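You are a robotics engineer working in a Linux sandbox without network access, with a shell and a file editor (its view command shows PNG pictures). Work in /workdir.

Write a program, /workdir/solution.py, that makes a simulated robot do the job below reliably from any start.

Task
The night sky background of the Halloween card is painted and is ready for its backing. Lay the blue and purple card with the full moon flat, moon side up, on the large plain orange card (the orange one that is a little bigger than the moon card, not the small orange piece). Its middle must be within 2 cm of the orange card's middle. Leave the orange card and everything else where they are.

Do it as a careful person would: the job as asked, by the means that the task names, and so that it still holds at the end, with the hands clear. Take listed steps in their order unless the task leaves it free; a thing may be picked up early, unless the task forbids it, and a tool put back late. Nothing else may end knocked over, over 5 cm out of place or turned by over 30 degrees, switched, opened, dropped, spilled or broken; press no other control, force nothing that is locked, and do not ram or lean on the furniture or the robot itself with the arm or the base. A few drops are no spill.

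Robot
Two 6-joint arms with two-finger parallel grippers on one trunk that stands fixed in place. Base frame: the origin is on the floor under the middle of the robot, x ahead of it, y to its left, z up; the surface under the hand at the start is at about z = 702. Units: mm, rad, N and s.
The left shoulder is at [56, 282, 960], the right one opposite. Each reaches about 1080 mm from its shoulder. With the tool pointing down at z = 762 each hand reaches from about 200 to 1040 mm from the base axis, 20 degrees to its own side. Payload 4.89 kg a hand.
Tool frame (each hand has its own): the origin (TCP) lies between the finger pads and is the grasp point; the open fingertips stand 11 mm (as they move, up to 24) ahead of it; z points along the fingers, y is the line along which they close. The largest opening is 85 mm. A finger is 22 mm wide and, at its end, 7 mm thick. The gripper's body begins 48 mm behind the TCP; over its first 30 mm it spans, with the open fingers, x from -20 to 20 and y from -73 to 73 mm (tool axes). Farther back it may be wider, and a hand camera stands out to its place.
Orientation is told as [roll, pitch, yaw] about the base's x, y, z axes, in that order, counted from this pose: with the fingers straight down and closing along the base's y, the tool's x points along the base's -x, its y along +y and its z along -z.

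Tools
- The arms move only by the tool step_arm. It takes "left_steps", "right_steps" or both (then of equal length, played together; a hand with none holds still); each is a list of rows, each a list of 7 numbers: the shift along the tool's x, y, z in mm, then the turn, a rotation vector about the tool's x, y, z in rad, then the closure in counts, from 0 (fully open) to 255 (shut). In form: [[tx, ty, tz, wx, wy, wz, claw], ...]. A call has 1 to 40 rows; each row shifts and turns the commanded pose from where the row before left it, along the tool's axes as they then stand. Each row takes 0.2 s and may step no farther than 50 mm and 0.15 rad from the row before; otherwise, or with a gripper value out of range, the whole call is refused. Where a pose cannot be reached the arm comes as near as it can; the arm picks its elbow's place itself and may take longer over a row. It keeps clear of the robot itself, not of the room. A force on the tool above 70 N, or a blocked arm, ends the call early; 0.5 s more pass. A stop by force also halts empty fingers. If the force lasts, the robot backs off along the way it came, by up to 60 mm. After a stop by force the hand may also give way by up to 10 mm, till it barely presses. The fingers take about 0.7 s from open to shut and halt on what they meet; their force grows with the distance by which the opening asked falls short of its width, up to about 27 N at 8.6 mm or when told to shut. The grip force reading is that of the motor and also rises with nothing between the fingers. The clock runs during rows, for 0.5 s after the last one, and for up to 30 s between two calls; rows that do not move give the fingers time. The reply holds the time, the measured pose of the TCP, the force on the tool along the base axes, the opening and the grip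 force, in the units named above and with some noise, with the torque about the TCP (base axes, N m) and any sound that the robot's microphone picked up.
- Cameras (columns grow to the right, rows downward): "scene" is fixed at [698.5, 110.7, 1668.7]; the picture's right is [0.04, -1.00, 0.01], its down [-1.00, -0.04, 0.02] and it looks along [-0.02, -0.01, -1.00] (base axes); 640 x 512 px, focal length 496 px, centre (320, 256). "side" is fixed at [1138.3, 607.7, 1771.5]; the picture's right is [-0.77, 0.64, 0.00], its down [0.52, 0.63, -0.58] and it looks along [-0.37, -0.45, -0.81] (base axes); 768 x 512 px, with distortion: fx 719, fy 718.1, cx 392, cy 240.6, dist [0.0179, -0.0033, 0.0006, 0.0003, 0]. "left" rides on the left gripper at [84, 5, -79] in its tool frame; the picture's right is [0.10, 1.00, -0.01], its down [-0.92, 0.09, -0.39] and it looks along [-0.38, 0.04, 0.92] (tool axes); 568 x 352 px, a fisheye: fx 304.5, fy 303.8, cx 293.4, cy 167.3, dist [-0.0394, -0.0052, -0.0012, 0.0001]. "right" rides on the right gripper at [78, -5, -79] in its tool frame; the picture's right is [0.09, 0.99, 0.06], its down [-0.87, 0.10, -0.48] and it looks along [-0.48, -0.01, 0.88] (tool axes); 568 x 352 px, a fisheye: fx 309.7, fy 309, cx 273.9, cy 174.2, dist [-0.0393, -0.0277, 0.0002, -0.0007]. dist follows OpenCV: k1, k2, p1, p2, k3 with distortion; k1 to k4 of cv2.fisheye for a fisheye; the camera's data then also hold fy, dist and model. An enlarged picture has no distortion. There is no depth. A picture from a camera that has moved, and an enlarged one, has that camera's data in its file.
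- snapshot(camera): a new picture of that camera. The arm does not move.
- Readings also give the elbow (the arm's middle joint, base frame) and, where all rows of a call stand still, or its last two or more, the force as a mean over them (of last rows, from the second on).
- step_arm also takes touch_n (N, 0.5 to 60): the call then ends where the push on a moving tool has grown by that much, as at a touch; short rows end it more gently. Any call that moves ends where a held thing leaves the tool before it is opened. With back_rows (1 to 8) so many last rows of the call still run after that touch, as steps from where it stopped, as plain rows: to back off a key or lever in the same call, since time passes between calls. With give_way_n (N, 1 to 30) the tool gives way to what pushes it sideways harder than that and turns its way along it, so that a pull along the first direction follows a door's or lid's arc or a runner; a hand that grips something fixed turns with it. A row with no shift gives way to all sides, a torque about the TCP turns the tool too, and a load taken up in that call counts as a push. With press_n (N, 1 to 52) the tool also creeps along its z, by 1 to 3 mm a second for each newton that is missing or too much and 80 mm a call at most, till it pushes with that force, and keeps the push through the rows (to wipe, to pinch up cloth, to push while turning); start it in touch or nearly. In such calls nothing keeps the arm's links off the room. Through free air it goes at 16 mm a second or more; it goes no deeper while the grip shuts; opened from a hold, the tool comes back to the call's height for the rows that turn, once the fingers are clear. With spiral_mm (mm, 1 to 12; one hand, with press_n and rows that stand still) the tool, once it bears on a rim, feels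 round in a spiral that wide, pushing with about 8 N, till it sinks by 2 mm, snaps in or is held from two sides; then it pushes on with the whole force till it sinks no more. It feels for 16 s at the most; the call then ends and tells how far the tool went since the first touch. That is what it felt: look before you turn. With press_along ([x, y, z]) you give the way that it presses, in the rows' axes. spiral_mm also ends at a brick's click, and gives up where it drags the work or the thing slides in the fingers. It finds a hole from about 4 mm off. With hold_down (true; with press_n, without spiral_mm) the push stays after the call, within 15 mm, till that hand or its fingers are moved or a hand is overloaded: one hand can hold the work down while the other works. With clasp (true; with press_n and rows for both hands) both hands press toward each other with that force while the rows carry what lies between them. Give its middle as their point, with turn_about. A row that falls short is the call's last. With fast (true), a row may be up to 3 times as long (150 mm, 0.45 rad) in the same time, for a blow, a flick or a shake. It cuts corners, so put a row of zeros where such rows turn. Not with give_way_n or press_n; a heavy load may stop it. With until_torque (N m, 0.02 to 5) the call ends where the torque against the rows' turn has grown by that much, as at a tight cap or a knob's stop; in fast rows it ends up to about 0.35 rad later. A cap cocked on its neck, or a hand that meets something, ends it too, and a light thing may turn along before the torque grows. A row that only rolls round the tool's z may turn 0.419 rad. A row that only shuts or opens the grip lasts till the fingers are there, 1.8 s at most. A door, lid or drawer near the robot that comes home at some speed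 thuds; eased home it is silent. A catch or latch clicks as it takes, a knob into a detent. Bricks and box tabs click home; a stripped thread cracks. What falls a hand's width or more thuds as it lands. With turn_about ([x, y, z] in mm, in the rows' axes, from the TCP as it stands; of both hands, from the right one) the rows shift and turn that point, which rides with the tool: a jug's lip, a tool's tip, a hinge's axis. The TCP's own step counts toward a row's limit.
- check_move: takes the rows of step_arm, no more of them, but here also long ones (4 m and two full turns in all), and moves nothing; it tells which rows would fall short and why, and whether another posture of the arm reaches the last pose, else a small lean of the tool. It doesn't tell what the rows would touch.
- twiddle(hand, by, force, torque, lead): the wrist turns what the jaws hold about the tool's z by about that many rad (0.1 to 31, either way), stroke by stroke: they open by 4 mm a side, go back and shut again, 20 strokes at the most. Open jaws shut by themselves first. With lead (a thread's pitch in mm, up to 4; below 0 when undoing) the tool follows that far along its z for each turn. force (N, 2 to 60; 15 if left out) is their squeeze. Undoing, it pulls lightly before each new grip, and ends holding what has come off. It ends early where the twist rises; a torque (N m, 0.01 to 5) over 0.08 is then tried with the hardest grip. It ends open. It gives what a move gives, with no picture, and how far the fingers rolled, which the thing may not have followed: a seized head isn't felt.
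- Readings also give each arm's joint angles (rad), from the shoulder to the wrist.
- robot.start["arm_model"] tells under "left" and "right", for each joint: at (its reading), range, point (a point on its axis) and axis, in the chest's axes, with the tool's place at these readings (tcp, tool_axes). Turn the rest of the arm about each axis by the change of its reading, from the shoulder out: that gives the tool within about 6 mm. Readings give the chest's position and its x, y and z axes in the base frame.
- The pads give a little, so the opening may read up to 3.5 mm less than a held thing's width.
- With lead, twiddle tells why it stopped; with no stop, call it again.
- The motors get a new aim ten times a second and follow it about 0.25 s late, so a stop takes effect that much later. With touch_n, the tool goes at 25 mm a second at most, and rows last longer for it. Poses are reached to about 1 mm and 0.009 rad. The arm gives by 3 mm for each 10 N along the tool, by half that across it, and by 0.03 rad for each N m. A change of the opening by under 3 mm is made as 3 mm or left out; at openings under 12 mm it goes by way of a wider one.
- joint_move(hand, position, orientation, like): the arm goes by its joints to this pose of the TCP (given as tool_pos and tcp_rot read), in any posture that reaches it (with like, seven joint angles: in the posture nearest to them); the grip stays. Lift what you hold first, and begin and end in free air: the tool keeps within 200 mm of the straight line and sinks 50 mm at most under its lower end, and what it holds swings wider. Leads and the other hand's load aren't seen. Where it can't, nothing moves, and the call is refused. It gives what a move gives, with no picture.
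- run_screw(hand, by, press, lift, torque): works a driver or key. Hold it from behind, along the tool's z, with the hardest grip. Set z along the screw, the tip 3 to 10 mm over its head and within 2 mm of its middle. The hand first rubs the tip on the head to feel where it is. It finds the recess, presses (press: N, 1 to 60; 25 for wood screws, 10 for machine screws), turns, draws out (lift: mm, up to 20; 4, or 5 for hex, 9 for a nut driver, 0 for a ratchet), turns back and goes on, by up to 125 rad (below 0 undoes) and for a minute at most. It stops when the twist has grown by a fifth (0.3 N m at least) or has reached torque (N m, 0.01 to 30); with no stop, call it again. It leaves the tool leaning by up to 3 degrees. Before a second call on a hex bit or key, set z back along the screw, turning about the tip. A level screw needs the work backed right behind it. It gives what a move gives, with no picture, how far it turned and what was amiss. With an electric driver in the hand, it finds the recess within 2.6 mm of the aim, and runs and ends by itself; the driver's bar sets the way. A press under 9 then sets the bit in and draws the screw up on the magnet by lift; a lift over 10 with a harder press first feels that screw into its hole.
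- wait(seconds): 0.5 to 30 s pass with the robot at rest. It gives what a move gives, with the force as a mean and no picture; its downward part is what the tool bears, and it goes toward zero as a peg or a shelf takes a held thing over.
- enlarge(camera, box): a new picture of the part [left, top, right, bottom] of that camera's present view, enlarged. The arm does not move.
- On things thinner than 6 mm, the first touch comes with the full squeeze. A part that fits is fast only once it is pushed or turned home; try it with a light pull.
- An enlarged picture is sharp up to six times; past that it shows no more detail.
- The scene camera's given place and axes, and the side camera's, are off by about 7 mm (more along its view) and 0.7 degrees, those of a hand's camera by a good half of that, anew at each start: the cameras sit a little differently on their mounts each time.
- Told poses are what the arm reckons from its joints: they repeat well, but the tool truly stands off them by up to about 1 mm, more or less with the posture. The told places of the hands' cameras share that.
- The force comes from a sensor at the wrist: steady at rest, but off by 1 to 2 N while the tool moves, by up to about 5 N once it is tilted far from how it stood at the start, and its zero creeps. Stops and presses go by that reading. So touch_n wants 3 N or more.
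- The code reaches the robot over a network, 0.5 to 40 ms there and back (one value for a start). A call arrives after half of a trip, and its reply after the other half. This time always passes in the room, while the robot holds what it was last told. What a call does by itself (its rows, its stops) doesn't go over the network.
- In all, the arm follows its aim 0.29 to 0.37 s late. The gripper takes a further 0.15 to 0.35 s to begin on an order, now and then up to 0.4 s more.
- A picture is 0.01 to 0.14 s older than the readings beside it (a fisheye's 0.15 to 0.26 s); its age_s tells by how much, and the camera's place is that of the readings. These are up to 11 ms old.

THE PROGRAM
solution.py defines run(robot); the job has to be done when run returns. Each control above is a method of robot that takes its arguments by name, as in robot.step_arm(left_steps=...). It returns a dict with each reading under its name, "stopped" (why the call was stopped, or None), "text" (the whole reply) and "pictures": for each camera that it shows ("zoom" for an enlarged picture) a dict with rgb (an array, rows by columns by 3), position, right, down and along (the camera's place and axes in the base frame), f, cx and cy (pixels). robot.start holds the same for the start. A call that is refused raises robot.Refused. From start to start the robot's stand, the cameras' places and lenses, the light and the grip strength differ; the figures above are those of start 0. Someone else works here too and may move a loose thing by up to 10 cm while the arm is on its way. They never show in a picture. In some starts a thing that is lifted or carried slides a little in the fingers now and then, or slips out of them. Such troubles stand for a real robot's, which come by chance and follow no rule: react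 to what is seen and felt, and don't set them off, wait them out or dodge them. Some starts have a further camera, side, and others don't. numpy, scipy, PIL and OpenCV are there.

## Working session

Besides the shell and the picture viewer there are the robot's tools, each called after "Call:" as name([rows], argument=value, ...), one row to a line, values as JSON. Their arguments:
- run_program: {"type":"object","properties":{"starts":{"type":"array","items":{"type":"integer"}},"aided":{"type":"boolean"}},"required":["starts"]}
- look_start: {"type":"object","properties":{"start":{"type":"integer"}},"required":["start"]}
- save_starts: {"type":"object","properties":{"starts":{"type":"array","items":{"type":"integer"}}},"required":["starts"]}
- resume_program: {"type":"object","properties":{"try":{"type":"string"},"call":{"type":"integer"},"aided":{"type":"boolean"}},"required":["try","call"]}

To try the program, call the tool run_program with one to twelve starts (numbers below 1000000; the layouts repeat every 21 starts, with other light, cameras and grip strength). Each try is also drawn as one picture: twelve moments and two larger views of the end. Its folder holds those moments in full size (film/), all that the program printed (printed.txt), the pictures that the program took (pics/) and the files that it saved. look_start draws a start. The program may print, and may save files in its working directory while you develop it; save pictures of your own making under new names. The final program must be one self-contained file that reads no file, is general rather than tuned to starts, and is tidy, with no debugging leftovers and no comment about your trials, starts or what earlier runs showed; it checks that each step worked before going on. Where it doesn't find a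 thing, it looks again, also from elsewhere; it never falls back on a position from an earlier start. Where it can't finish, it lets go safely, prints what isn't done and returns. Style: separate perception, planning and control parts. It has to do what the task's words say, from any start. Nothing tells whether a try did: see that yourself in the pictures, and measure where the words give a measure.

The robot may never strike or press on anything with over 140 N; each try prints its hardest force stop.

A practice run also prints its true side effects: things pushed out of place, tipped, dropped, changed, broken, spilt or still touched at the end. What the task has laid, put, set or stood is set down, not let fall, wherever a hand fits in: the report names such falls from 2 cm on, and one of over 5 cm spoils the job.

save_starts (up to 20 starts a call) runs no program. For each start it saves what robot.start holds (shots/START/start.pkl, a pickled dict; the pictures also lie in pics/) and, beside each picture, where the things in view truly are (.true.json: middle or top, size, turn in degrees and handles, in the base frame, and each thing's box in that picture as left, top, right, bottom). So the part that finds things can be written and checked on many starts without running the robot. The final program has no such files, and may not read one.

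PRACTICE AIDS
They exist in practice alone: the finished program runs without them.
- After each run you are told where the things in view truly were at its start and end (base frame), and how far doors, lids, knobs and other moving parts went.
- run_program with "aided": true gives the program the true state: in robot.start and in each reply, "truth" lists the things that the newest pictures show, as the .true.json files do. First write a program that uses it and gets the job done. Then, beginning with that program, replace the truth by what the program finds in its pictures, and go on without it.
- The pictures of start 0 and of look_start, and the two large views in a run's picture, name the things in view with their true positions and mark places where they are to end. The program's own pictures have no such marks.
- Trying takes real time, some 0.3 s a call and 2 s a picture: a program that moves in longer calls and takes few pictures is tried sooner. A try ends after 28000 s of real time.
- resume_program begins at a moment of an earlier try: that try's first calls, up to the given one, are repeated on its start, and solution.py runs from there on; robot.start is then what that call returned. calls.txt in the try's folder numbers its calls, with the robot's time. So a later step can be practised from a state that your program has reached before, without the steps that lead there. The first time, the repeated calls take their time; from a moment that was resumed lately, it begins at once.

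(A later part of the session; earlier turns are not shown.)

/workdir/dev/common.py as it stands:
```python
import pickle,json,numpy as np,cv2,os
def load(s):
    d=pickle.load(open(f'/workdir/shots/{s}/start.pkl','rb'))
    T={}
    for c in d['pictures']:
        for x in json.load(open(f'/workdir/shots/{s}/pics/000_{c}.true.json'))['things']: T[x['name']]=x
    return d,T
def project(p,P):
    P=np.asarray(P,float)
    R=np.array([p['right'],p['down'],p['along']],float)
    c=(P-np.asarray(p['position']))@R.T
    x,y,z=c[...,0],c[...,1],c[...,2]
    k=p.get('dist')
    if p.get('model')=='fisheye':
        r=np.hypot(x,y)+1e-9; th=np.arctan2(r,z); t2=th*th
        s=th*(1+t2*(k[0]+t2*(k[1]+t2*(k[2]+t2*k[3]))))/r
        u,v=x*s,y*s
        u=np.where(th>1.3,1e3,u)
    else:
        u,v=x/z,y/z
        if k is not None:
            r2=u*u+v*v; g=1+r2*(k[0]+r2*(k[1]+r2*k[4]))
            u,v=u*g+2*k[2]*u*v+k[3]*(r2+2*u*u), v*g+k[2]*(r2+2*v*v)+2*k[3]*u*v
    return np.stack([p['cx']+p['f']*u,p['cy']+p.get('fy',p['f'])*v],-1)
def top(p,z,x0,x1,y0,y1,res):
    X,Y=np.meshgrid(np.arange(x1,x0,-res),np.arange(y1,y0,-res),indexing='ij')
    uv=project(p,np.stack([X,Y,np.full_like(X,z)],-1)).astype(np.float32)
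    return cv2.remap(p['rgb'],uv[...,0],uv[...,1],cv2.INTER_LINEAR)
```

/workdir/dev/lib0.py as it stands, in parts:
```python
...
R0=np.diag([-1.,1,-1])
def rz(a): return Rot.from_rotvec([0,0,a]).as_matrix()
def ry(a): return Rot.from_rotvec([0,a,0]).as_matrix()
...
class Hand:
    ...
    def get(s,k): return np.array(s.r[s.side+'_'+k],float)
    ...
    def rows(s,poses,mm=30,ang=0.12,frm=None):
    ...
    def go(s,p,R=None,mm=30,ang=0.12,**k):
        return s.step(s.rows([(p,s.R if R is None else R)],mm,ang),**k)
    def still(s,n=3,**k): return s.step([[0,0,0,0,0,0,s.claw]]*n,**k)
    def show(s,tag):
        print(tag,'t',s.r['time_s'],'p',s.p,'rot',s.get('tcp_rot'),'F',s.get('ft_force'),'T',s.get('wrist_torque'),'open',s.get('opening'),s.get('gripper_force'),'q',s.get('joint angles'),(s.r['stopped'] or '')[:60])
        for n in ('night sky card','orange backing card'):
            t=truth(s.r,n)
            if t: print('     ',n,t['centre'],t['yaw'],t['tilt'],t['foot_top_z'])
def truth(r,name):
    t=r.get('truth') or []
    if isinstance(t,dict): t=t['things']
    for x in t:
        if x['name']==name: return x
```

View /workdir/dev/t3.png

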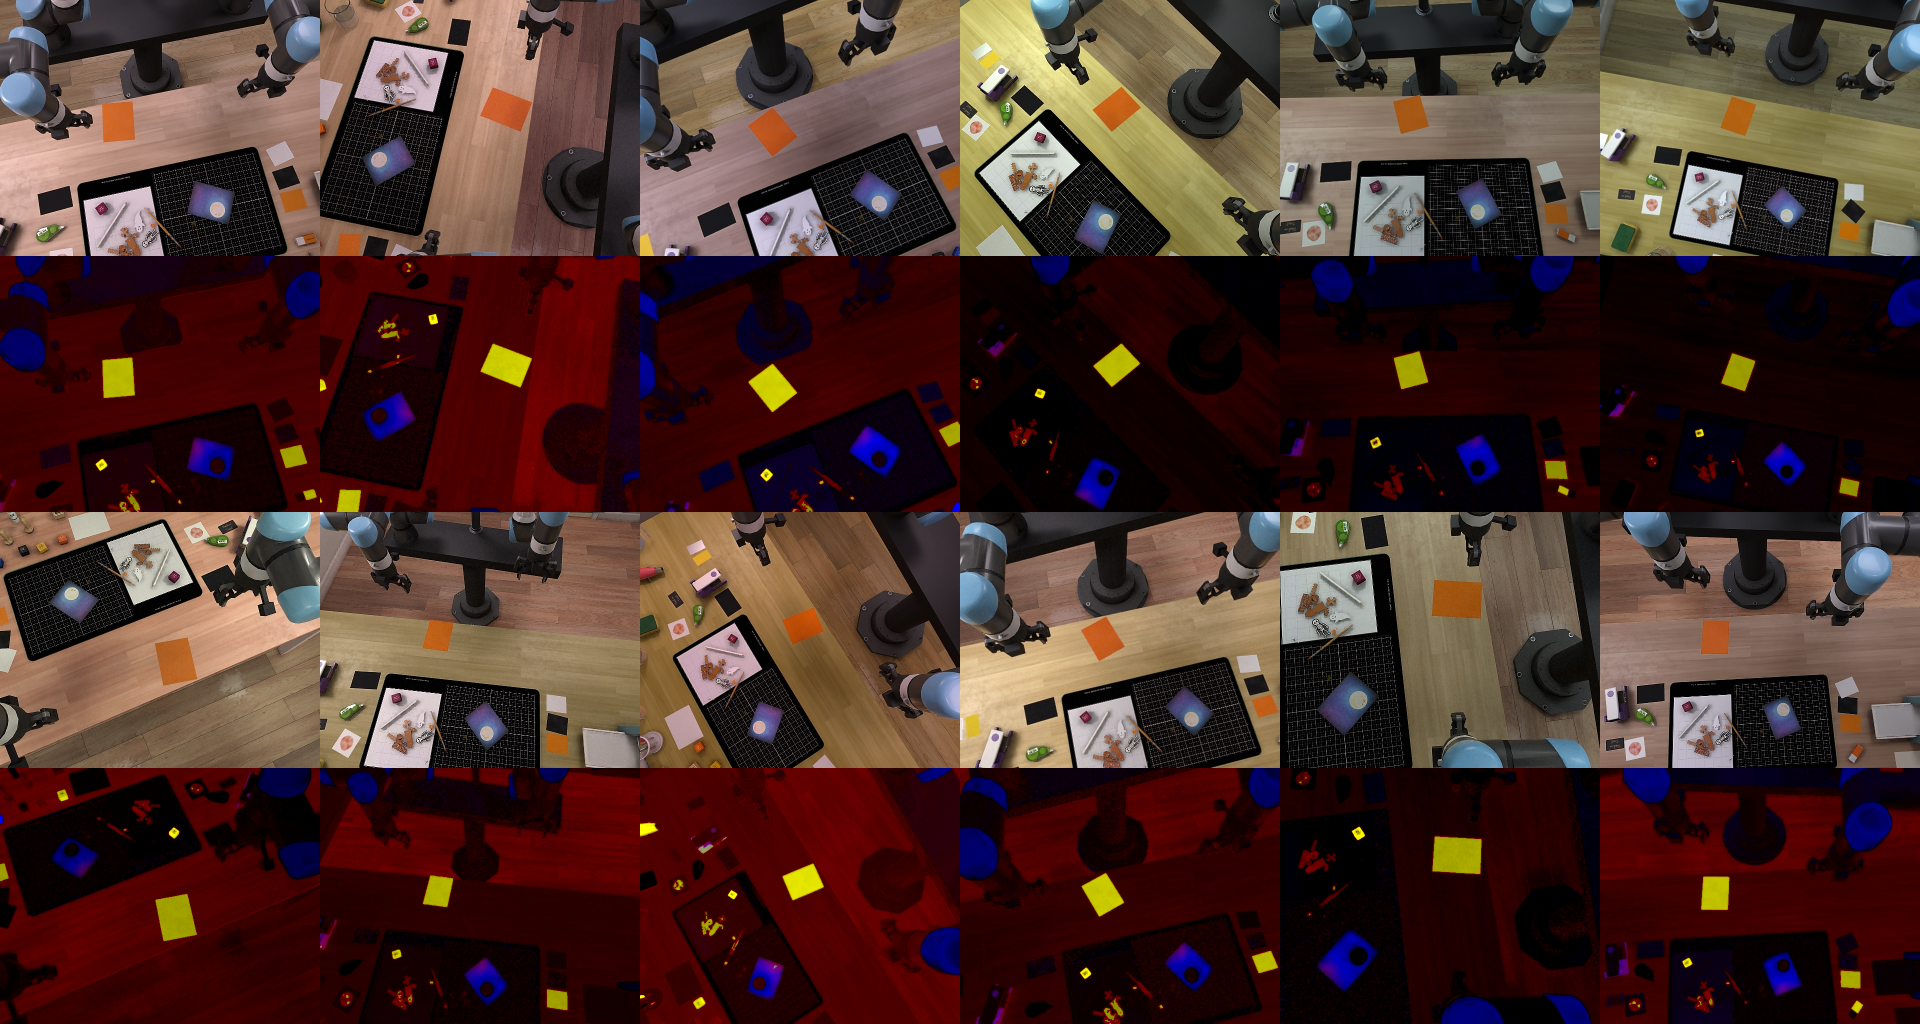

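View /workdir/dev/t3b.png

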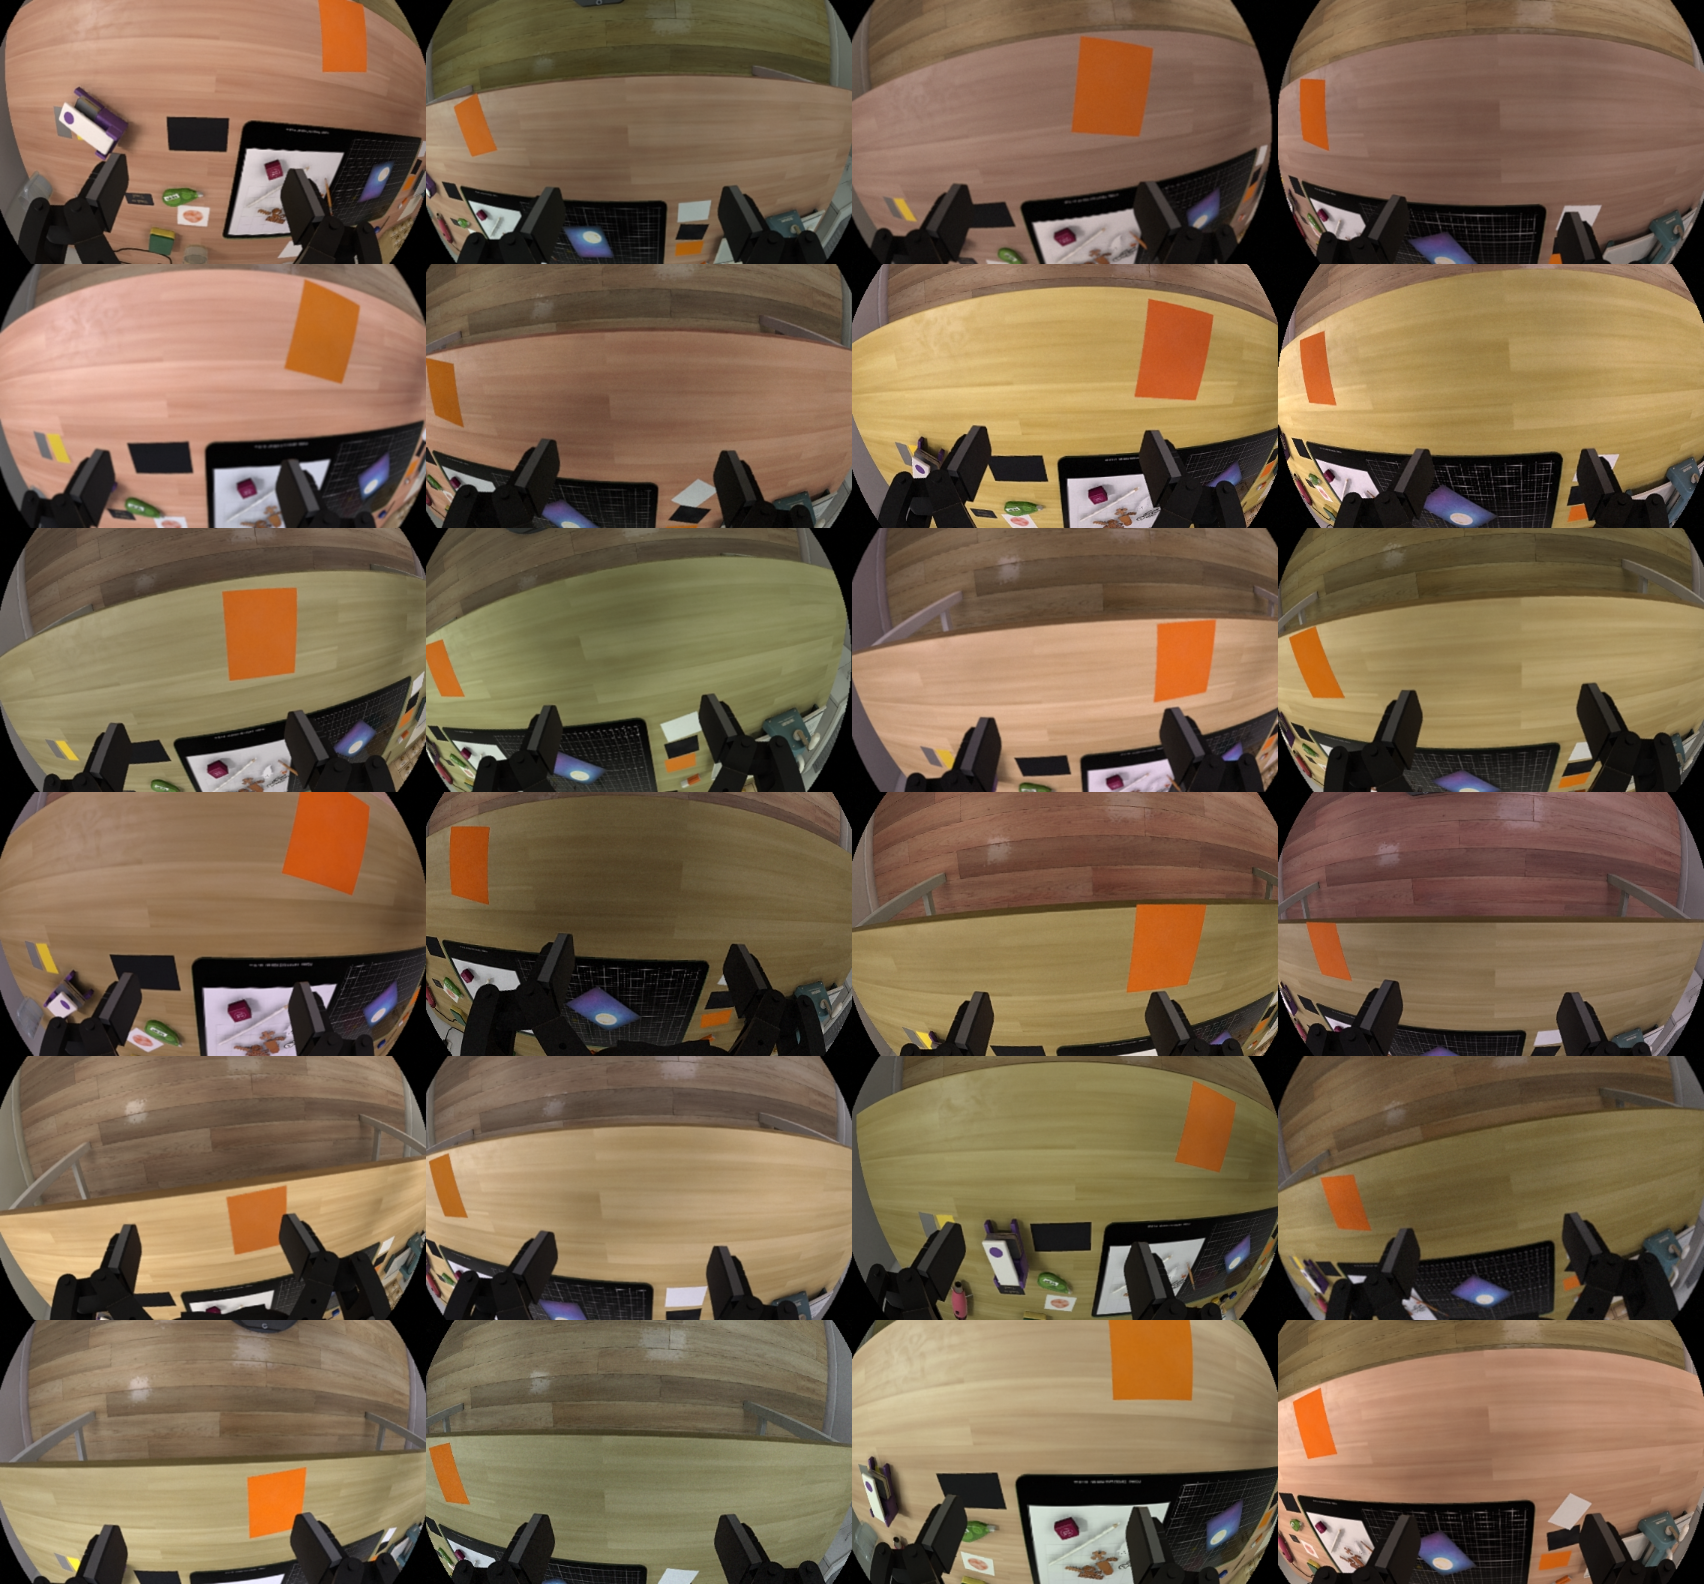

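```bash
cd /workdir/dev; cat > p0_head.py <<'E'
"""Lay the moon card flat on the large orange card.

The card is too thin to be pinched where it lies. The left hand slides it off the
craft mat and part way over the table's front edge, takes it there by its faces
and lays it on the orange card. The right hand watches and squares it up.

Lengths are in mm, angles in rad, forces in N, places in the base frame.
"""
from dataclasses import dataclass, replace

import cv2
import numpy as np
from scipy.ndimage import gaussian_filter1d
from scipy.optimize import least_squares
from scipy.spatial.transform import Rotation


class Trouble(Exception):
    """A step of the job that could not be done."""


# ---------------------------------------------------------------- geometry

UP = np.array([0.0, 0.0, 1.0])
rad = np.radians


def heading(angle):
    return np.array([np.cos(angle), np.sin(angle)])


def bearing(vector):
    return float(np.arctan2(vector[1], vector[0]))


def fold(angle):
    """The angle of an undirected line, between -90 and 90 degrees."""
    return (angle + np.pi / 2) % np.pi - np.pi / 2


def at_height(xy, z):
    xy = np.asarray(xy, float)
    return np.concatenate([xy, np.full(xy.shape[:-1] + (1,), float(z))], -1)


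def turn(axis, angle):
    return Rotation.from_euler(axis, angle).as_matrix()


@dataclass(frozen=True)
class Card:
    """A level rectangle; yaw is the direction of its long sides."""
    middle: np.ndarray
    yaw: float
    length: float
    width: float
    z: float

    @property
    def axes(self):
        return np.array([heading(self.yaw), heading(self.yaw + np.pi / 2)])

    @property
    def half(self):
        return np.array([self.length, self.width]) / 2

    @property
    def corners(self):
        return self.place(self.half * [[1, 1], [-1, 1], [-1, -1], [1, -1]])

    def place(self, own):
        return self.middle + np.asarray(own, float) @ self.axes

    def own(self, xy):
        return (np.asarray(xy)[..., :2] - self.middle) @ self.axes.T

    def depth(self, xy):
        """How far points lie inside the outline; negative outside."""
        return (self.half - np.abs(self.own(xy))).min(-1)


@dataclass(frozen=True)
class Edge:
    """A straight front edge; yaw is the direction across it, away from the robot."""
    point: np.ndarray
    yaw: float

    @property
    def inward(self):
        return heading(self.yaw)

    @property
    def leftward(self):
        return heading(self.yaw + np.pi / 2)

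    def depth(self, xy):
        return (np.asarray(xy)[..., :2] - self.point) @ self.inward

    def along(self, xy):
        return (np.asarray(xy)[..., :2] - self.point) @ self.leftward

    def place(self, depth, along):
        return (self.point + np.multiply.outer(depth, self.inward)
                + np.multiply.outer(along, self.leftward))


E
cat > p1_perc.py <<'E'
# -------------------------------------------------------------- perception

CARD_ASPECT = 1.29
SMALLEST_CARD = 95          # long side; the small orange piece is well below this
LARGEST_CARD = 200


class View:
    """A picture and its camera. mount is the camera's error: shift, then turn."""

    def __init__(self, picture, camera, mount=np.zeros(6)):
        self.picture, self.camera = picture, camera
        told = np.array([picture["right"], picture["down"], picture["along"]], float)
        self.position = np.asarray(picture["position"], float) + mount[:3] @ told
        self.axes = Rotation.from_rotvec(mount[3:]).as_matrix() @ told
        self.focal = np.array([picture["f"], picture.get("fy", picture["f"])], float)
        self.centre = np.array([picture["cx"], picture["cy"]], float) - 0.5
        self.fisheye = picture.get("model") == "fisheye"
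        self.dist = np.asarray(picture.get("dist", np.zeros(5)), float)

    def remounted(self, mount):
        return View(self.picture, self.camera, mount)

    def pixels(self, points):
        """Where points show in the picture; far outside it if they are out of view."""
        x, y, z = np.moveaxis((points - self.position) @ self.axes.T, -1, 0)
        radius = np.hypot(x, y) + 1e-9
        angle = np.arctan2(radius, z)
        k = self.dist
        if self.fisheye:
            gain = angle * np.polyval([k[3], k[2], k[1], k[0], 1], angle ** 2) / radius
            u, v = x * gain, y * gain
        else:
            x, y = x / np.maximum(z, 1), y / np.maximum(z, 1)
            r2 = x * x + y * y
            gain = np.polyval([k[4], k[1], k[0], 1], r2)
            u = x * gain + 2 * k[2] * x * y + k[3] * (r2 + 2 * x * x)
            v = y * gain + 2 * k[3] * x * y + k[2] * (r2 + 2 * y * y)
        pixels = np.stack([u, v], -1) * self.focal + self.centre
        return np.where((angle < 1.05)[..., None], pixels, -1e4)

    def rays(self, pixels):
        flat = ((np.reshape(pixels, (-1, 1, 2)) - self.centre) / self.focal).astype(float)
        undistort = cv2.fisheye.undistortPoints if self.fisheye else cv2.undistortPoints
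        rays = at_height(undistort(flat, np.eye(3), self.dist)[:, 0], 1) @ self.axes
        return rays / np.linalg.norm(rays, axis=1, keepdims=True)

    def on_level(self, pixels, z):
        rays = self.rays(pixels)
        return (self.position + rays * (z - self.position[2]) / rays[:, 2:])[:, :2]

    def colours(self, xy, z):
        """The colours at a grid of places on a level; NaN out of view."""
        pixels = self.pixels(at_height(xy, z)).astype(np.float32)
        return cv2.remap(np.asarray(self.picture["rgb"], np.float32), pixels, None,
                         cv2.INTER_LINEAR, borderValue=(np.nan,) * 3)


@dataclass(frozen=True)
class Paint:
    """A colour, told by how far one mix of red, green and blue exceeds another."""
    more: tuple
    less: tuple
    levels: tuple           # thresholds on purity, in the order they are tried
    has_moon: bool

    def excess(self, rgb):
        return rgb @ np.subtract(self.more, self.less).astype(np.float32)

    def purity(self, rgb):
        return self.excess(rgb) / (rgb @ np.add(self.more, self.less).astype(np.float32) + 30)


NIGHT_SKY = Paint((0, 0, 1), (0.35, 0.65, 0), (0.08, 0.13, 0.04), True)
ORANGE = Paint((1, 0, 0), (0, 0.7, 0.3), (0.28, 0.35, 0.22), False)


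def grid(middle, reach, pitch):
    steps = np.arange(-reach, reach + pitch / 2, pitch)
    return np.stack(np.meshgrid(steps, steps), -1) + middle


def shows_moon(rgb, blob, hull):
    """Whether a blue blob encloses a bright round spot."""
    brightness = rgb.mean(-1)
    bright = hull & ~blob & (brightness > 1.25 * np.median(brightness[blob]))
    radius = cv2.distanceTransform(bright.astype(np.uint8), cv2.DIST_L2, 3).max()
    return np.pi * radius ** 2 > 0.02 * hull.sum()


def rough_cards(view, paint, z, middle=(750, 0), reach=650, pitch=2.0):
    """Card-like patches of a paint on a level, the likeliest first."""
    places = grid(middle, reach, pitch)
    rgb = cv2.GaussianBlur(np.nan_to_num(view.colours(places, z)), (0, 0), 0.8)
    for level in paint.levels:
        mask = (paint.purity(rgb) > level).astype(np.uint8)
        mask = cv2.morphologyEx(mask, cv2.MORPH_OPEN, np.ones((3, 3), np.uint8))
        _, labels, stats, _ = cv2.connectedComponentsWithStats(mask)
        areas = stats[1:, cv2.CC_STAT_AREA] * pitch ** 2
        for index in np.argsort(-areas)[:np.sum(areas > 4000)]:
            blob = labels == index + 1
            outline = cv2.convexHull(cv2.findNonZero(blob.astype(np.uint8)))
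            hull = cv2.fillConvexPoly(np.zeros_like(mask), outline, 1) > 0
            spot, (a, b), degrees = cv2.minAreaRect(outline)
            card = Card(places[0, 0] + pitch * np.array(spot), fold(rad(degrees + 90 * (b > a))),
                        pitch * (max(a, b) + 1), pitch * (min(a, b) + 1), z)
            if SMALLEST_CARD < card.length < LARGEST_CARD and \
                    (not paint.has_moon or shows_moon(rgb, blob, hull)):
                yield card


def outline_points(view, paint, card, search):
    """Where the paint ends, looked for across each side: places and their sides' normals."""
    across = np.arange(-search - 5, search + 5.01, 0.5)
    found, normals = [], []
    for normal in np.array([[1, 0], [0, 1], [-1, 0], [0, -1]]):
        tangent = normal[::-1]
        feet = card.half * (normal + np.outer(np.linspace(-0.9, 0.9, 100), tangent))
        places = card.place(feet[:, None] + np.outer(across, normal))
        rgb = view.colours(places, card.z).reshape(20, 5, -1, 3).mean(1)
        places = places.reshape(20, 5, -1, 2).mean(1)
        fall = -gaussian_filter1d(paint.excess(rgb), 2.0, axis=1, order=1, mode="nearest")
        fall, purity = np.nan_to_num(fall), paint.purity(rgb)
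        for row, i in enumerate(fall[:, 10:-10].argmax(1) + 10):
            before, peak, after = fall[row, i - 1:i + 2]
            inside, outside = purity[row, i - 9:i - 3].mean(), purity[row, i + 4:i + 10].mean()
            if peak > max(before, after) and inside > 0.6 * min(paint.levels) \
                    and inside - outside > 0.5 * min(paint.levels):
                offset = 0.25 * (before - after) / (before - 2 * peak + after)
                found.append(places[row, i] + offset * normal @ card.axes)
                normals.append(normal)
    return np.reshape(found, (-1, 2)), np.reshape(normals, (-1, 2))


def outline_errors(card, points, normals):
    return (card.own(points) * normals).sum(1) - np.abs(normals) @ card.half


@dataclass(frozen=True)
class Sighting:
    """A card fitted to its outline in one view."""
    card: Card
    view: View
    pixels: np.ndarray
    normals: np.ndarray

    @property
    def share(self):
        """The part of the outline that was seen."""
        return len(self.pixels) / 80


def fit_card(view, paint, card, keep_size):
    """Fit a rough card to the outline in a view; None if too little of it shows."""
    def varied(x):
        size = {} if keep_size else dict(length=x[3], width=x[4])
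        return replace(card, middle=x[:2], yaw=x[2], **size)

    for search in (12, 6, 3):
        points, normals = outline_points(view, paint, card, search)
        if len(points) < 25:
            return None
        guess = [*card.middle, card.yaw, card.length, card.width][:3 if keep_size else 5]
        card = varied(least_squares(lambda x: outline_errors(varied(x), points, normals), guess,
                                    loss="cauchy", f_scale=search / 5, x_scale="jac").x)
    good = np.abs(outline_errors(card, points, normals)) < 2.0
    ends = np.array([(normals[good] == sign).sum(0) for sign in (1, -1)]) >= 5
    fixed = ends.any(0).all() if keep_size else ends.all()
    if good.sum() < 28 or not fixed or abs(card.length / card.width - CARD_ASPECT) > 0.25:
        return None
    return Sighting(card, view, view.pixels(at_height(points[good], card.z)), normals[good])


def find_card(view, paint, z, like=None):
    """The card of a paint in a view. Given one like it, it may be partly hidden."""
    for rough in rough_cards(view, paint, z):
        if like is None:
            sightings = [fit_card(view, paint, rough, False)]
        else:
            sightings = [fit_card(view, paint, guess, True) for guess in completions(rough, like)]
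        if any(sightings):
            return max(filter(None, sightings), key=lambda s: s.share)
    return None


def completions(part, like):
    """Ways in which a card of known size may extend beyond the part that shows."""
    for seen in (part, replace(part, yaw=fold(part.yaw + np.pi / 2), length=part.width, width=part.length)):
        missing = like.half - seen.half
        if missing.min() > -8:
            shifts = [(-m, m) if m > 5 else (0,) for m in missing]
            for shift in ((a, b) for a in shifts[0] for b in shifts[1]):
                yield replace(seen, middle=seen.place(shift), length=like.length, width=like.width)


def adjust(sightings, z=None):
    """The card and the cameras' mount errors that agree best with all sightings.

    Returns the card, the errors by camera and the misfit of the worst sighting.
    """
    cameras = sorted({s.view.camera for s in sightings})
    spread = np.array([np.array([4, 4, 6, 0.007, 0.007, 0.007]) * (1 if c in ("left", "right") else 1.8)
                       for c in cameras])
    first = sightings[0].card

    def unpack(x):
        card = Card(x[:2], x[2], x[3], x[4], x[5] if z is None else z)
        return card, dict(zip(cameras, x[6:].reshape(-1, 6) * spread))

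    def misfits(x):
        card, mounts = unpack(x)
        for s in sightings:
            points = s.view.remounted(mounts[s.view.camera]).on_level(s.pixels, card.z)
            yield outline_errors(card, points, s.normals * np.sign(np.cos(s.card.yaw - first.yaw)))

    def errors(x):
        return np.concatenate([*misfits(x), x[6:], [(x[5] - first.z) / 200]])

    guess = np.r_[first.middle, first.yaw, first.length, first.width, first.z, np.zeros(spread.size)]
    best = least_squares(errors, guess, x_scale="jac").x
    return (*unpack(best), max(np.sqrt(np.mean(m ** 2)) for m in misfits(best)))


def edge_strips(view, edge, z, depths, span):
    """Colour profiles across an edge, one for each 10 mm of the span along it."""
    count = int((span[1] - span[0]) / 10)
    alongs = np.linspace(*span, count * 5)
    rgb = view.colours(edge.place(depths[None, :], alongs[:, None]), z)
    return alongs.reshape(count, 5).mean(1), rgb.reshape(count, 5, -1, 3).mean(1)


def best_line(edge, alongs, depths, strength, slopes):
    """The straight edge through the most strength (strips by depths), and that strength."""
    pitch = depths[1] - depths[0]
    sums = np.array([np.mean([np.interp(depths + slope * a, depths, row, 0, 0)
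                              for a, row in zip(alongs, strength)], 0) for slope in slopes])
    which, i = np.unravel_index(sums.argmax(), sums.shape)
    near = np.abs(depths - (depths[i] + slopes[which] * alongs[:, None])) < 2.5 * pitch
    weights = (strength * near) ** 2 + 1e-12
    slope, depth = np.polyfit(alongs, weights @ depths / weights.sum(1), 1, w=weights.sum(1) ** 0.25)
    return Edge(edge.place(depth, 0.0), edge.yaw - np.arctan(slope)), sums[which, i]


def find_mat_edge(view, guess, z, search, span):
    """The line where the bare table gives way to the black mat; None if it doesn't show."""
    depths = np.arange(*search, 1.0)
    alongs, rgb = edge_strips(view, guess, z, depths, span)
    brightness = rgb.mean(-1)
    fall = -gaussian_filter1d(brightness, 1.5, axis=1, order=1)
    before, after = np.roll(brightness, 5, 1), np.roll(brightness, -5, 1)
    strength = np.nan_to_num(np.maximum(fall, 0) / (before + 20) * (after < 0.4 * before))
    edge, score = best_line(guess, alongs, depths, strength, np.arange(-0.35, 0.35, 0.007))
    return edge if score > 0.04 else None


def find_table_edge(views, guess, z, search, span):
    """The line where the table's top ends; only that one is in the same place in all views."""
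    depths = np.arange(*search, 1.0)
    changes = []
    for view in views:
        alongs, rgb = edge_strips(view, guess, z, depths, span)
        change = np.linalg.norm(gaussian_filter1d(np.log(rgb + 15), 1.5, axis=1, order=1), axis=-1)
        changes.append(np.ma.masked_invalid(change / (change + 0.05)))
    changes = np.ma.stack(changes)
    strength = changes.min(0).filled(0) * (changes.count(0) >= 2)
    edge, score = best_line(guess, alongs, depths, strength, np.arange(-0.2, 0.2, 0.005))
    return edge if score > 0.15 else None


E
cat > t4.py <<'E'
from common import *
import time,sys
exec(open('p0_head.py').read()+open('p1_perc.py').read())
np.set_printoptions(precision=1,suppress=True,linewidth=200)
for s in sorted(map(int,os.listdir('../shots'))):
    d,T=load(s)
    o=T['orange backing card'];m=T['night sky card']
    z=min(d['left_tool_pos'][2],d['right_tool_pos'][2])-220
    t0=time.time()
    S=[find_card(View(p,c),ORANGE,z) for c,p in d['pictures'].items() if c!='side']
    t1=time.time()
    names=[(x.view.camera,x.share) for x in S if x]
    card,mounts,mis=adjust([x for x in S if x])
    t2=time.time()
    M=find_card(View(d['pictures']['scene'],'scene',mounts.get('scene',np.zeros(6))),NIGHT_SKY,card.z+6)
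    print(s,'z0 %.0f'%(z-o['centre'][2]),names,np.r_[card.middle,card.z]-o['centre'],'%.1f %.1f %.1f mis %.2f'%(card.length-o['size'][1],card.width-o['size'][0],np.degrees(fold(card.yaw-rad(o['yaw']+90))),mis),
      M and (M.share,M.card.middle-m['centre'][:2],np.array([M.card.length-m['size'][1],M.card.width-m['size'][0],np.degrees(fold(M.card.yaw-rad(m['yaw']+90)))])),'%.2f %.2f'%(t1-t0,t2-t1))
E
python3 t4.py
```

```text
0 z0 -17 [('scene', 1.0), ('right', 1.0), ('left', 1.0)] [-1.6  1.6  3.9] -0.7 -0.6 -0.2 mis 0.34 (1.0, array([-2.8, -0.6]), array([-0.4, -0. ,  0.2])) 0.35 0.03
1 z0 6 [('scene', 1.0), ('right', 1.0), ('left', 1.0)] [0.6 1.5 2.5] -1.3 -1.2 0.6 mis 0.21 (0.95, array([-3.2,  0.2]), array([-1.8,  1.8,  0. ])) 0.24 0.02
2 z0 5 [('scene', 1.0), ('right', 0.9375)] [  1.7   5.2 -11.1] 1.1 0.6 0.3 mis 0.21 (0.9625, array([5.2, 7.6]), array([2.5, 2.2, 0. ])) 0.33 0.02
3 z0 2 [('scene', 1.0), ('left', 0.975)] [-1.8 -6.4 -4.3] 0.9 0.3 0.3 mis 0.43 (0.9625, array([-0.4, -1.2]), array([0.1, 1.7, 0. ])) 0.33 0.02
4 z0 5 [('scene', 1.0), ('right', 1.0), ('left', 0.8375)] [ 1.  -2.9  2.2] -1.3 -0.0 -0.5 mis 0.45 (0.95, array([-0.1, -4.5]), array([-1. , -0.6, -0.1])) 0.24 0.02
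5 z0 -5 [('scene', 1.0), ('right', 1.0)] [ 6.1  3.8 -3.4] 0.3 0.1 0.4 mis 0.12 (0.9625, array([5.9, 5.4]), array([1.2, 1.8, 0.5])) 0.24 0.02
6 z0 -28 [('scene', 1.0), ('right', 1.0), ('left', 0.9375)] [-0.8 -0.8 -4.4] -1.8 -1.4 0.1 mis 0.20 (0.9625, array([-5.4, -3. ]), array([-0.9, -0.4,  0.2])) 0.22 0.04
7 z0 -2 [('scene', 1.0), ('right', 1.0), ('left', 1.0)] [-0.  -2.2 -2.2] 0.7 -0.0 -0.2 mis 0.21 (0.9875, array([ 1.2, -1.5]), array([1.2, 1.1, 0.5])) 0.23 0.02
8 z0 -32 [('scene', 1.0), ('right', 1.0)] [ 1.2 -0.1  4. ] -1.7 -1.8 0.1 mis 0.18 (0.8625, array([-4.5, -0.3]), array([-0.3,  0.4,  0.3])) 0.29 0.01
9 z0 -30 [('scene', 1.0), ('right', 1.0)] [-3.4 -0.7 -1. ] -0.6 -0.4 0.1 mis 0.12 (0.9625, array([-2.9, -2. ]), array([-0. ,  1.1, -0.3])) 0.22 0.02
10 z0 10 [('scene', 1.0), ('right', 0.8875)] [-1.7 -2.5  3.8] -0.7 -0.8 0.4 mis 0.24 (0.975, array([-4.8, -3.2]), array([-1.3, -0.9, -0.4])) 0.33 0.01
11 z0 -7 [('scene', 1.0), ('right', 0.8)] [-2.7 -5.5  7.4] -0.6 0.4 -0.0 mis 0.28 (0.9875, array([-3.6, -5.5]), array([-0.3,  0.3, -0.4])) 0.31 0.01
12 z0 -2 [('scene', 1.0), ('right', 1.0)] [-2.7 -2.  -0.6] -0.2 -0.4 0.3 mis 0.15 (0.9375, array([-4.4, -2.1]), array([-1.4,  0.4,  0.7])) 0.40 0.02
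13 z0 22 [('scene', 1.0), ('right', 1.0), ('left', 1.0)] [ 0.1 -3.  -1.6] -0.4 -0.3 0.6 mis 0.22 (0.95, array([-0.4, -1.6]), array([-0.2,  0.9,  0.4])) 0.33 0.03
14 z0 2 [('scene', 1.0), ('right', 1.0), ('left', 1.0)] [3.5 0.2 1.3] -0.5 -0.3 0.0 mis 0.18 (0.9625, array([4.2, 0.6]), array([ 0.5,  1.4, -0.5])) 0.25 0.02
15 z0 16 [('scene', 1.0), ('right', 1.0), ('left', 1.0)] [-2.7  0.3  1.6] -0.8 -0.3 0.3 mis 0.11 (0.975, array([-4.8,  0.9]), array([0.1, 0.9, 0.5])) 0.27 0.03
16 z0 18 [('scene', 1.0), ('right', 1.0), ('left', 0.95)] [-2.5 -2.6  1.7] 0.1 -0.1 0.3 mis 0.45 (0.8375, array([-3.9, -3.5]), array([-2.2,  0.1, -0.3])) 0.23 0.03
17 z0 -21 [('scene', 1.0), ('left', 0.65)] [ 61.1 381.7 351.8] -147.0 -114.4 -40.9 mis 1.74 None 0.35 0.04
18 z0 -28 [('scene', 1.0), ('right', 1.0)] [0.4 2.2 7.7] -0.2 0.7 -0.2 mis 0.11 (0.95, array([0.4, 3.9]), array([-0.1,  0.3,  0.1])) 0.35 0.02
19 z0 14 [('scene', 1.0), ('right', 0.9), ('left', 1.0)] [-0.6 -1.   3.1] -0.3 -0.4 0.1 mis 0.30 (0.95, array([-2.2, -1.4]), array([-1. ,  0.6,  0.4])) 0.27 0.03
20 z0 27 [('scene', 1.0), ('right', 1.0), ('left', 1.0)] [2.5 1.1 5. ] -2.6 -2.2 -0.1 mis 0.18 (0.9875, array([-3. , -2.2]), array([-1.4, -0.2, -0.5])) 0.26 0.02
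21 z0 33 [('scene', 1.0), ('right', 1.0), ('left', 1.0)] [2.6 4.7 2.5] -1.7 -1.5 0.2 mis 0.32 (0.9375, array([-2.4,  3.5]), array([-1.4, -0.2,  0.6])) 0.22 0.03
22 z0 -27 [('scene', 1.0), ('right', 0.8125), ('left', 1.0)] [-4.6 -0.2  8.9] -1.7 -1.7 0.3 mis 0.37 (0.9, array([-8.4, -4.1]), array([-1.7, -0.5,  0. ])) 0.27 0.03
23 z0 -23 [('scene', 1.0), ('right', 1.0)] [ 2.1 -3.6 -0.5] 0.3 -0.0 0.3 mis 0.14 (0.9, array([ 3.7, -0.6]), array([ 1.7, -0.4,  0.3])) 0.23 0.01
24 z0 45 [('scene', 1.0), ('left', 1.0)] [-3.1 -5.  -3.7] 0.7 0.5 -0.4 mis 0.21 (0.925, array([ 0.2, -4.1]), array([ 0.5,  0.7, -0.4])) 0.27 0.02
25 z0 22 [('scene', 1.0), ('right', 1.0), ('left', 1.0)] [-1.3 -2.8  6.7] -2.0 -1.1 -0.2 mis 0.45 (0.9375, array([-5.7, -4.5]), array([-0. , -0.2,  0.1])) 0.23 0.03
26 z0 -15 [('scene', 1.0), ('right', 1.0), ('left', 0.95)] [-3.2 -4.9  2.2] -0.8 -0.6 0.3 mis 0.35 (0.9125, array([-7.2, -6.4]), array([-2.2, -0.6,  0.5])) 0.22 0.02
27 z0 -6 [('scene', 1.0), ('right', 1.0), ('left', 1.0)] [-0.3 -1.8 -2.7] -0.9 -0.6 -0.1 mis 0.35 (0.9375, array([-1.6, -4.2]), array([-0.4,  0.3, -0.2])) 0.23 0.02
28 z0 -18 [('scene', 1.0), ('right', 1.0), ('left', 0.8625)] [ 3.5 -0.9 -0.7] -0.8 -1.2 -0.0 mis 0.15 (0.9625, array([ 1.4, -1.7]), array([-0.8,  2. ,  1. ])) 0.24 0.03
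29 z0 -22 [('scene', 1.0), ('right', 1.0), ('left', 1.0)] [ 0.7  1.5 -1.6] -0.9 -1.2 -0.1 mis 0.28 (0.9625, array([-3.1,  0.6]), array([-1.3,  0.4,  0.1])) 0.26 0.03
30 z0 -18 [('scene', 1.0), ('right', 0.7625), ('left', 1.0)] [ 1.7  4.3 -3.4] -0.2 0.1 0.6 mis 0.30 (0.7625, array([0.5, 7.5]), array([ 0.4, -1. ,  1. ])) 0.23 0.03
31 z0 -7 [('scene', 0.925), ('right', 1.0), ('left', 1.0)] [1.2 0.3 4.7] 0.7 0.2 0.6 mis 0.32 (0.9625, array([0. , 2.2]), array([-0.5,  0.1, -0.3])) 0.24 0.03
32 z0 -5 [('scene', 1.0), ('right', 0.85)] [ 2.3  5.6 -5.6] 0.1 0.6 0.2 mis 0.18 (0.975, array([4.1, 8. ]), array([ 1.4,  1.6, -0.3])) 0.27 0.01
33 z0 16 [('scene', 1.0), ('right', 1.0), ('left', 1.0)] [-2.3 -3.   1.3] -0.3 -0.6 0.1 mis 0.26 (0.925, array([-2.8, -4.5]), array([-1.4,  0.5,  0.3])) 0.24 0.03
34 z0 -0 [('scene', 1.0), ('right', 0.925), ('left', 1.0)] [-5.8 -1.1  8.4] -0.7 -0.6 -0.4 mis 0.23 (0.95, array([-7.2, -1.5]), array([-1.1,  0.4,  0.1])) 0.20 0.03
35 z0 -1 [('scene', 1.0), ('left', 1.0)] [-2.6 -2.   6.2] 0.1 0.2 -0.2 mis 0.16 (0.9875, array([ 0.2, -2.1]), array([ 0.7,  2.2, -0.4])) 0.27 0.01
36 z0 34 [('scene', 1.0), ('right', 1.0), ('left', 0.9875)] [ 0.4 -0.6 -1.3] -1.5 -1.2 0.2 mis 0.23 (0.9625, array([-3.5, -2.9]), array([-1.5, -0.2,  0.2])) 0.24 0.03
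37 z0 -10 [('scene', 1.0), ('right', 1.0), ('left', 0.95)] [-1.5  2.3  9. ] -3.1 -2.3 0.0 mis 0.48 (0.975, array([-9.4, -3.2]), array([-3.1, -2.6, -0.5])) 0.23 0.03
38 z0 -3 [('scene', 1.0), ('right', 1.0), ('left', 0.9625)] [-0.8  3.1  8.5] -2.6 -1.8 -0.3 mis 0.41 (0.975, array([-6.4, -3.9]), array([-3.2, -2.6,  0.1])) 0.22 0.02
39 z0 44 [('scene', 1.0), ('right', 1.0), ('left', 1.0)] [ 0.2 -0.5 -4.4] -1.1 -0.2 -0.2 mis 0.21 (0.9875, array([-2.2, -1.5]), array([-1.4, -0.8,  0.1])) 0.23 0.03
```

```bash
cd /workdir/dev; cat > t5.py <<'E'
from common import *
from scipy.spatial.transform import Rotation as Rot
np.set_printoptions(precision=2,suppress=True,linewidth=200)
A=[]
for s in range(40):
    d,T=load(s)
    for h in('left','right'):
        R=Rot.from_euler('xyz',d[h+'_tcp_rot']).as_matrix()@np.diag([-1,1,-1]); p=d['pictures'][h]
        a=R.T@p['along']
        A.append(np.r_[R.T@(p['position']-d[h+'_tool_pos']),np.degrees(np.arctan2(-a[0],a[2])),np.degrees(np.arcsin(a[1])),p['cx'],p['cy'],d[h+'_tool_pos'][2]-T['orange backing card']['centre'][2]])
A=np.array(A);print(A.min(0),A.max(0),A.mean(0),sep='\n')
print(A[np.argsort(A[:,3])][::4])
E
python3 t5.py
cat > e3.py <<'E'
def pose(tip,R,lead,side=0):
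    return np.array(tip)-R@[0,side,lead],R
def touch(L,p,R,f=3):
    L.go(p+[0,0,25],R); L.go(p+[0,0,7],R)
    L.go(p+[0,0,-12],R,mm=1.5,touch_n=f); L.show('touch')
def moon(L):
    m=truth(L.r,'night sky card')
    if m is None:
        m=truth(L.robot.snapshot(camera='scene'),'night sky card')
    return Card(np.array(m['centre'][:2]),fold(rad(m['yaw']+90)),m['size'][1],m['size'][0],m['centre'][2])
def run(robot):
    L=Hand(robot,'left'); Rh=Hand(robot,'right')
    o=truth(robot.start,'orange backing card'); z=o['centre'][2]
    O=Card(np.array(o['centre'][:2]),fold(rad(o['yaw']+90)),o['size'][1],o['size'][0],z)
    V=[View(p,c) for c,p in robot.start['pictures'].items() if c!='side']
    S=[s for s in (find_card(v,ORANGE,z) for v in V) if s]
    card,mounts,mis=adjust(S,z)
    V=[v.remounted(mounts.get(v.camera,np.zeros(6))) for v in V]
    mat=find_mat_edge(V[0],Edge(O.middle,0),z+5,(60,300),(-50,300))
    tab=find_table_edge(V,Edge(O.middle,mat.yaw),z,(-200,-50),(-200,300))
    print(mat,tab,card.middle-O.middle)
    tab=Edge(tab.point-(card.middle-O.middle),tab.yaw)
    F=5
    M=moon(L); L.claw=255
    radial=bearing(M.middle-[60,420])
    R=rz(radial)@ry(-rad(30))@rz(rad(90))@R0
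    p,R=pose(at_height(M.middle,M.z),R,24,-7)
    L.go(p+[0,0,15],R); L.show('above')
    M=moon(L)
    p,R=pose(at_height(M.middle,M.z),R,24,7)
    touch(L,p,R)
    robot.snapshot(camera='left')
    down=list(map(float,L.R.T@[0,0,-1]))
    L.still(3,press_n=F,press_along=down)
    L.go(L.p-at_height(mat.inward*(mat.depth(M.middle)-20),0),mm=8,press_n=F,press_along=down); L.show('drag1')
    L.go(L.p+[0,0,20])
    M=moon(L)
    own=(M.half-18)*np.array([[1,1],[1,-1],[-1,1],[-1,-1]])
    spot=M.place(own[mat.depth(M.place(own)).argmin()]); print('spot depth',mat.depth(spot))
    p,R=pose(at_height(spot,z+4),R,24,7)
    touch(L,p,R)
    robot.snapshot(camera='left')
    L.still(3,press_n=F,press_along=down)
    d=mat.depth(M.corners).max()+15
    for i in range(3):
        L.go(L.p-at_height(mat.inward*d/3,0),mm=5,press_n=F,press_along=down); L.show('drag2')
    L.go(L.p+[0,0,40])
    M=moon(L); L.claw=70
    dy=fold(O.yaw-M.yaw)
    p,R=pose(at_height(M.middle,z),rz(-dy)@R0,18)
    touch(L,p,R)
    robot.snapshot(camera='left')
    L.still(3,press_n=F)
    goal=tab.place(M.length/2-36,tab.along(O.middle)+160)
    for i in range(3):
        L.go(L.p+at_height((goal-M.middle)/3,0),rz(-dy*(2-i)/3)@R0,mm=8,press_n=F); L.show('drag3')
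    print('goal',goal,np.degrees(O.yaw)-90)
    L.claw=170
    L.go(L.p+[0,0,250]); L.show('up')
    M=moon(L)
    psi=rad(50)
    zt=at_height(heading(tab.yaw-psi),0); xt=at_height(heading(tab.yaw-psi-np.pi/2),0)
    R=np.column_stack([xt,np.cross(zt,xt),zt])
    g=at_height(M.place([-M.length/2,M.width/2-30]),z+2)
    pre=g-50*at_height(tab.inward,0)
    q=L.get('joint angles'); like=q.copy(); like[4]=q[1]+q[3]-np.pi/2; like[5]=-np.pi/2; like[6]=0
    L.r=robot.joint_move(hand='left',position=list(pre+[0,0,220]),orientation=list(Rot.from_matrix(R@R0).as_euler('xyz')),like=list(like)); L.show('flip')
    print(robot.check_move(left_steps=L.rows([(pre,R),(g,R)]))['text'])
    L.go(pre,R); L.show('pre')
    robot.snapshot(camera='left')
    L.go(g,R,mm=10); L.show('in')
    robot.snapshot(camera='left')
    L.claw=255; L.still(1);L.still(2); L.show('shut')
    L.go(g+[0,0,10],R,mm=5); L.show('lift')
    robot.snapshot(camera='left');robot.snapshot(camera='scene');robot.snapshot(camera='right')
    M=moon(L)
    dy=fold(O.yaw-M.yaw); own=M.own(L.p)
    T=replace(M,middle=O.middle,yaw=O.yaw)
    back=(tab.depth(T.place(own))+29)/np.cos(O.yaw-tab.yaw)
    g2=at_height(T.place(own-[back,0]),z+12); print('back',back)
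    L.go(g2,rz(dy)@R,mm=12); L.show('over')
    L.go(g2-[0,0,10],rz(dy)@R,mm=3); L.show('down')
    L.claw=180; L.still(1);L.still(2); L.show('open')
    L.go(L.p-45*at_height(tab.inward,0),mm=10); L.show('out')
    L.go(L.p+[0,0,150]);L.go(L.p+[60,200,50]); L.show('away')
    Rh.r=L.r; Rh.claw=100
    M=moon(L)
    p,R=pose(at_height(M.middle,z+1),rz(M.yaw)@R0,20)
    touch(Rh,p,R)
    robot.snapshot(camera='right')
    Rh.still(3,press_n=4)
    for i in range(2):
        Rh.go(Rh.p+at_height((O.middle-M.middle)/2,0),mm=4,press_n=4); Rh.show('nudge')
    Rh.go(Rh.p+[0,0,150]); Rh.show('end')
    robot.snapshot(camera='right')
E
cat p0_head.py p1_perc.py lib0.py e3.py > ../solution.py
cat > show.sh <<'E'
#!/bin/bash
for d in "$@"; do echo == $d; sed 's/^ *night sky card/@M/; s/^ *orange backing card/@O/' $d/printed.txt | tr '\n' '~' | sed 's/~@/ @/g' | tr '~' '\n' | sed 's/stopped in row \([0-9]*\) (.* hand): the force on the tool[a-z ]*/STOP\1 /; s/  */ /g' | cut -c1-330; done
E
chmod +x show.sh
```

```text
[ 74.5   -7.3  -85.16  20.44  -4.26 267.   165.4  188.1 ]
[ 86.6    6.9  -76.9   30.43   3.99 301.   185.   294.7 ]
[ 80.7   -0.22 -81.04  25.31  -0.14 283.95 174.68 237.62]
[[ 74.8   -1.3  -80.7   20.44   3.29 295.7  177.4  196.9 ]
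 [ 78.2   -0.7  -78.6   20.72  -0.93 285.7  171.6  288.2 ]
 [ 78.4   -0.8  -79.    21.33   0.32 274.2  173.1  215.6 ]
 [ 86.6   -5.1  -84.    21.74   1.55 294.5  177.2  208.6 ]
 [ 82.22  -5.06 -83.16  22.25  -2.47 296.4  175.3  269.6 ]
 [ 82.5   -2.5  -84.    22.78   3.99 283.7  172.1  251.5 ]
 [ 77.8   -0.9  -80.6   23.23   1.96 285.1  180.2  235.7 ]
 [ 77.86   0.26 -79.54  23.83  -2.58 285.3  179.1  237.5 ]
 [ 85.54  -6.16 -82.16  24.43  -1.53 276.2  169.4  205.  ]
 [ 81.1    2.46 -84.    24.82   0.58 287.5  165.4  265.5 ]
 [ 81.9   -4.4  -83.8   25.55   0.48 279.   178.7  224.6 ]
 [ 77.4    0.4  -80.4   26.19  -0.37 290.4  183.5  289.2 ]
 [ 82.9    4.   -81.1   26.34   0.23 282.   166.8  235.5 ]
 [ 78.4    1.34 -81.4   26.66  -3.73 289.6  173.8  224.6 ]
 [ 80.7   -2.9  -78.2   27.08   1.09 270.   173.4  202.3 ]
 [ 78.     1.7  -83.9   27.53  -3.28 277.5  173.7  189.7 ]
 [ 81.17   6.6  -83.94  28.63   2.7  267.   170.4  218.4 ]
 [ 81.3   -6.7  -76.9   29.09  -1.83 287.5  169.8  192.4 ]
 [ 82.9    6.3  -81.5   29.46  -1.   275.4  178.6  219.1 ]
 [ 82.3   -2.   -82.    30.1   -3.15 268.2  178.7  274.7 ]]
```

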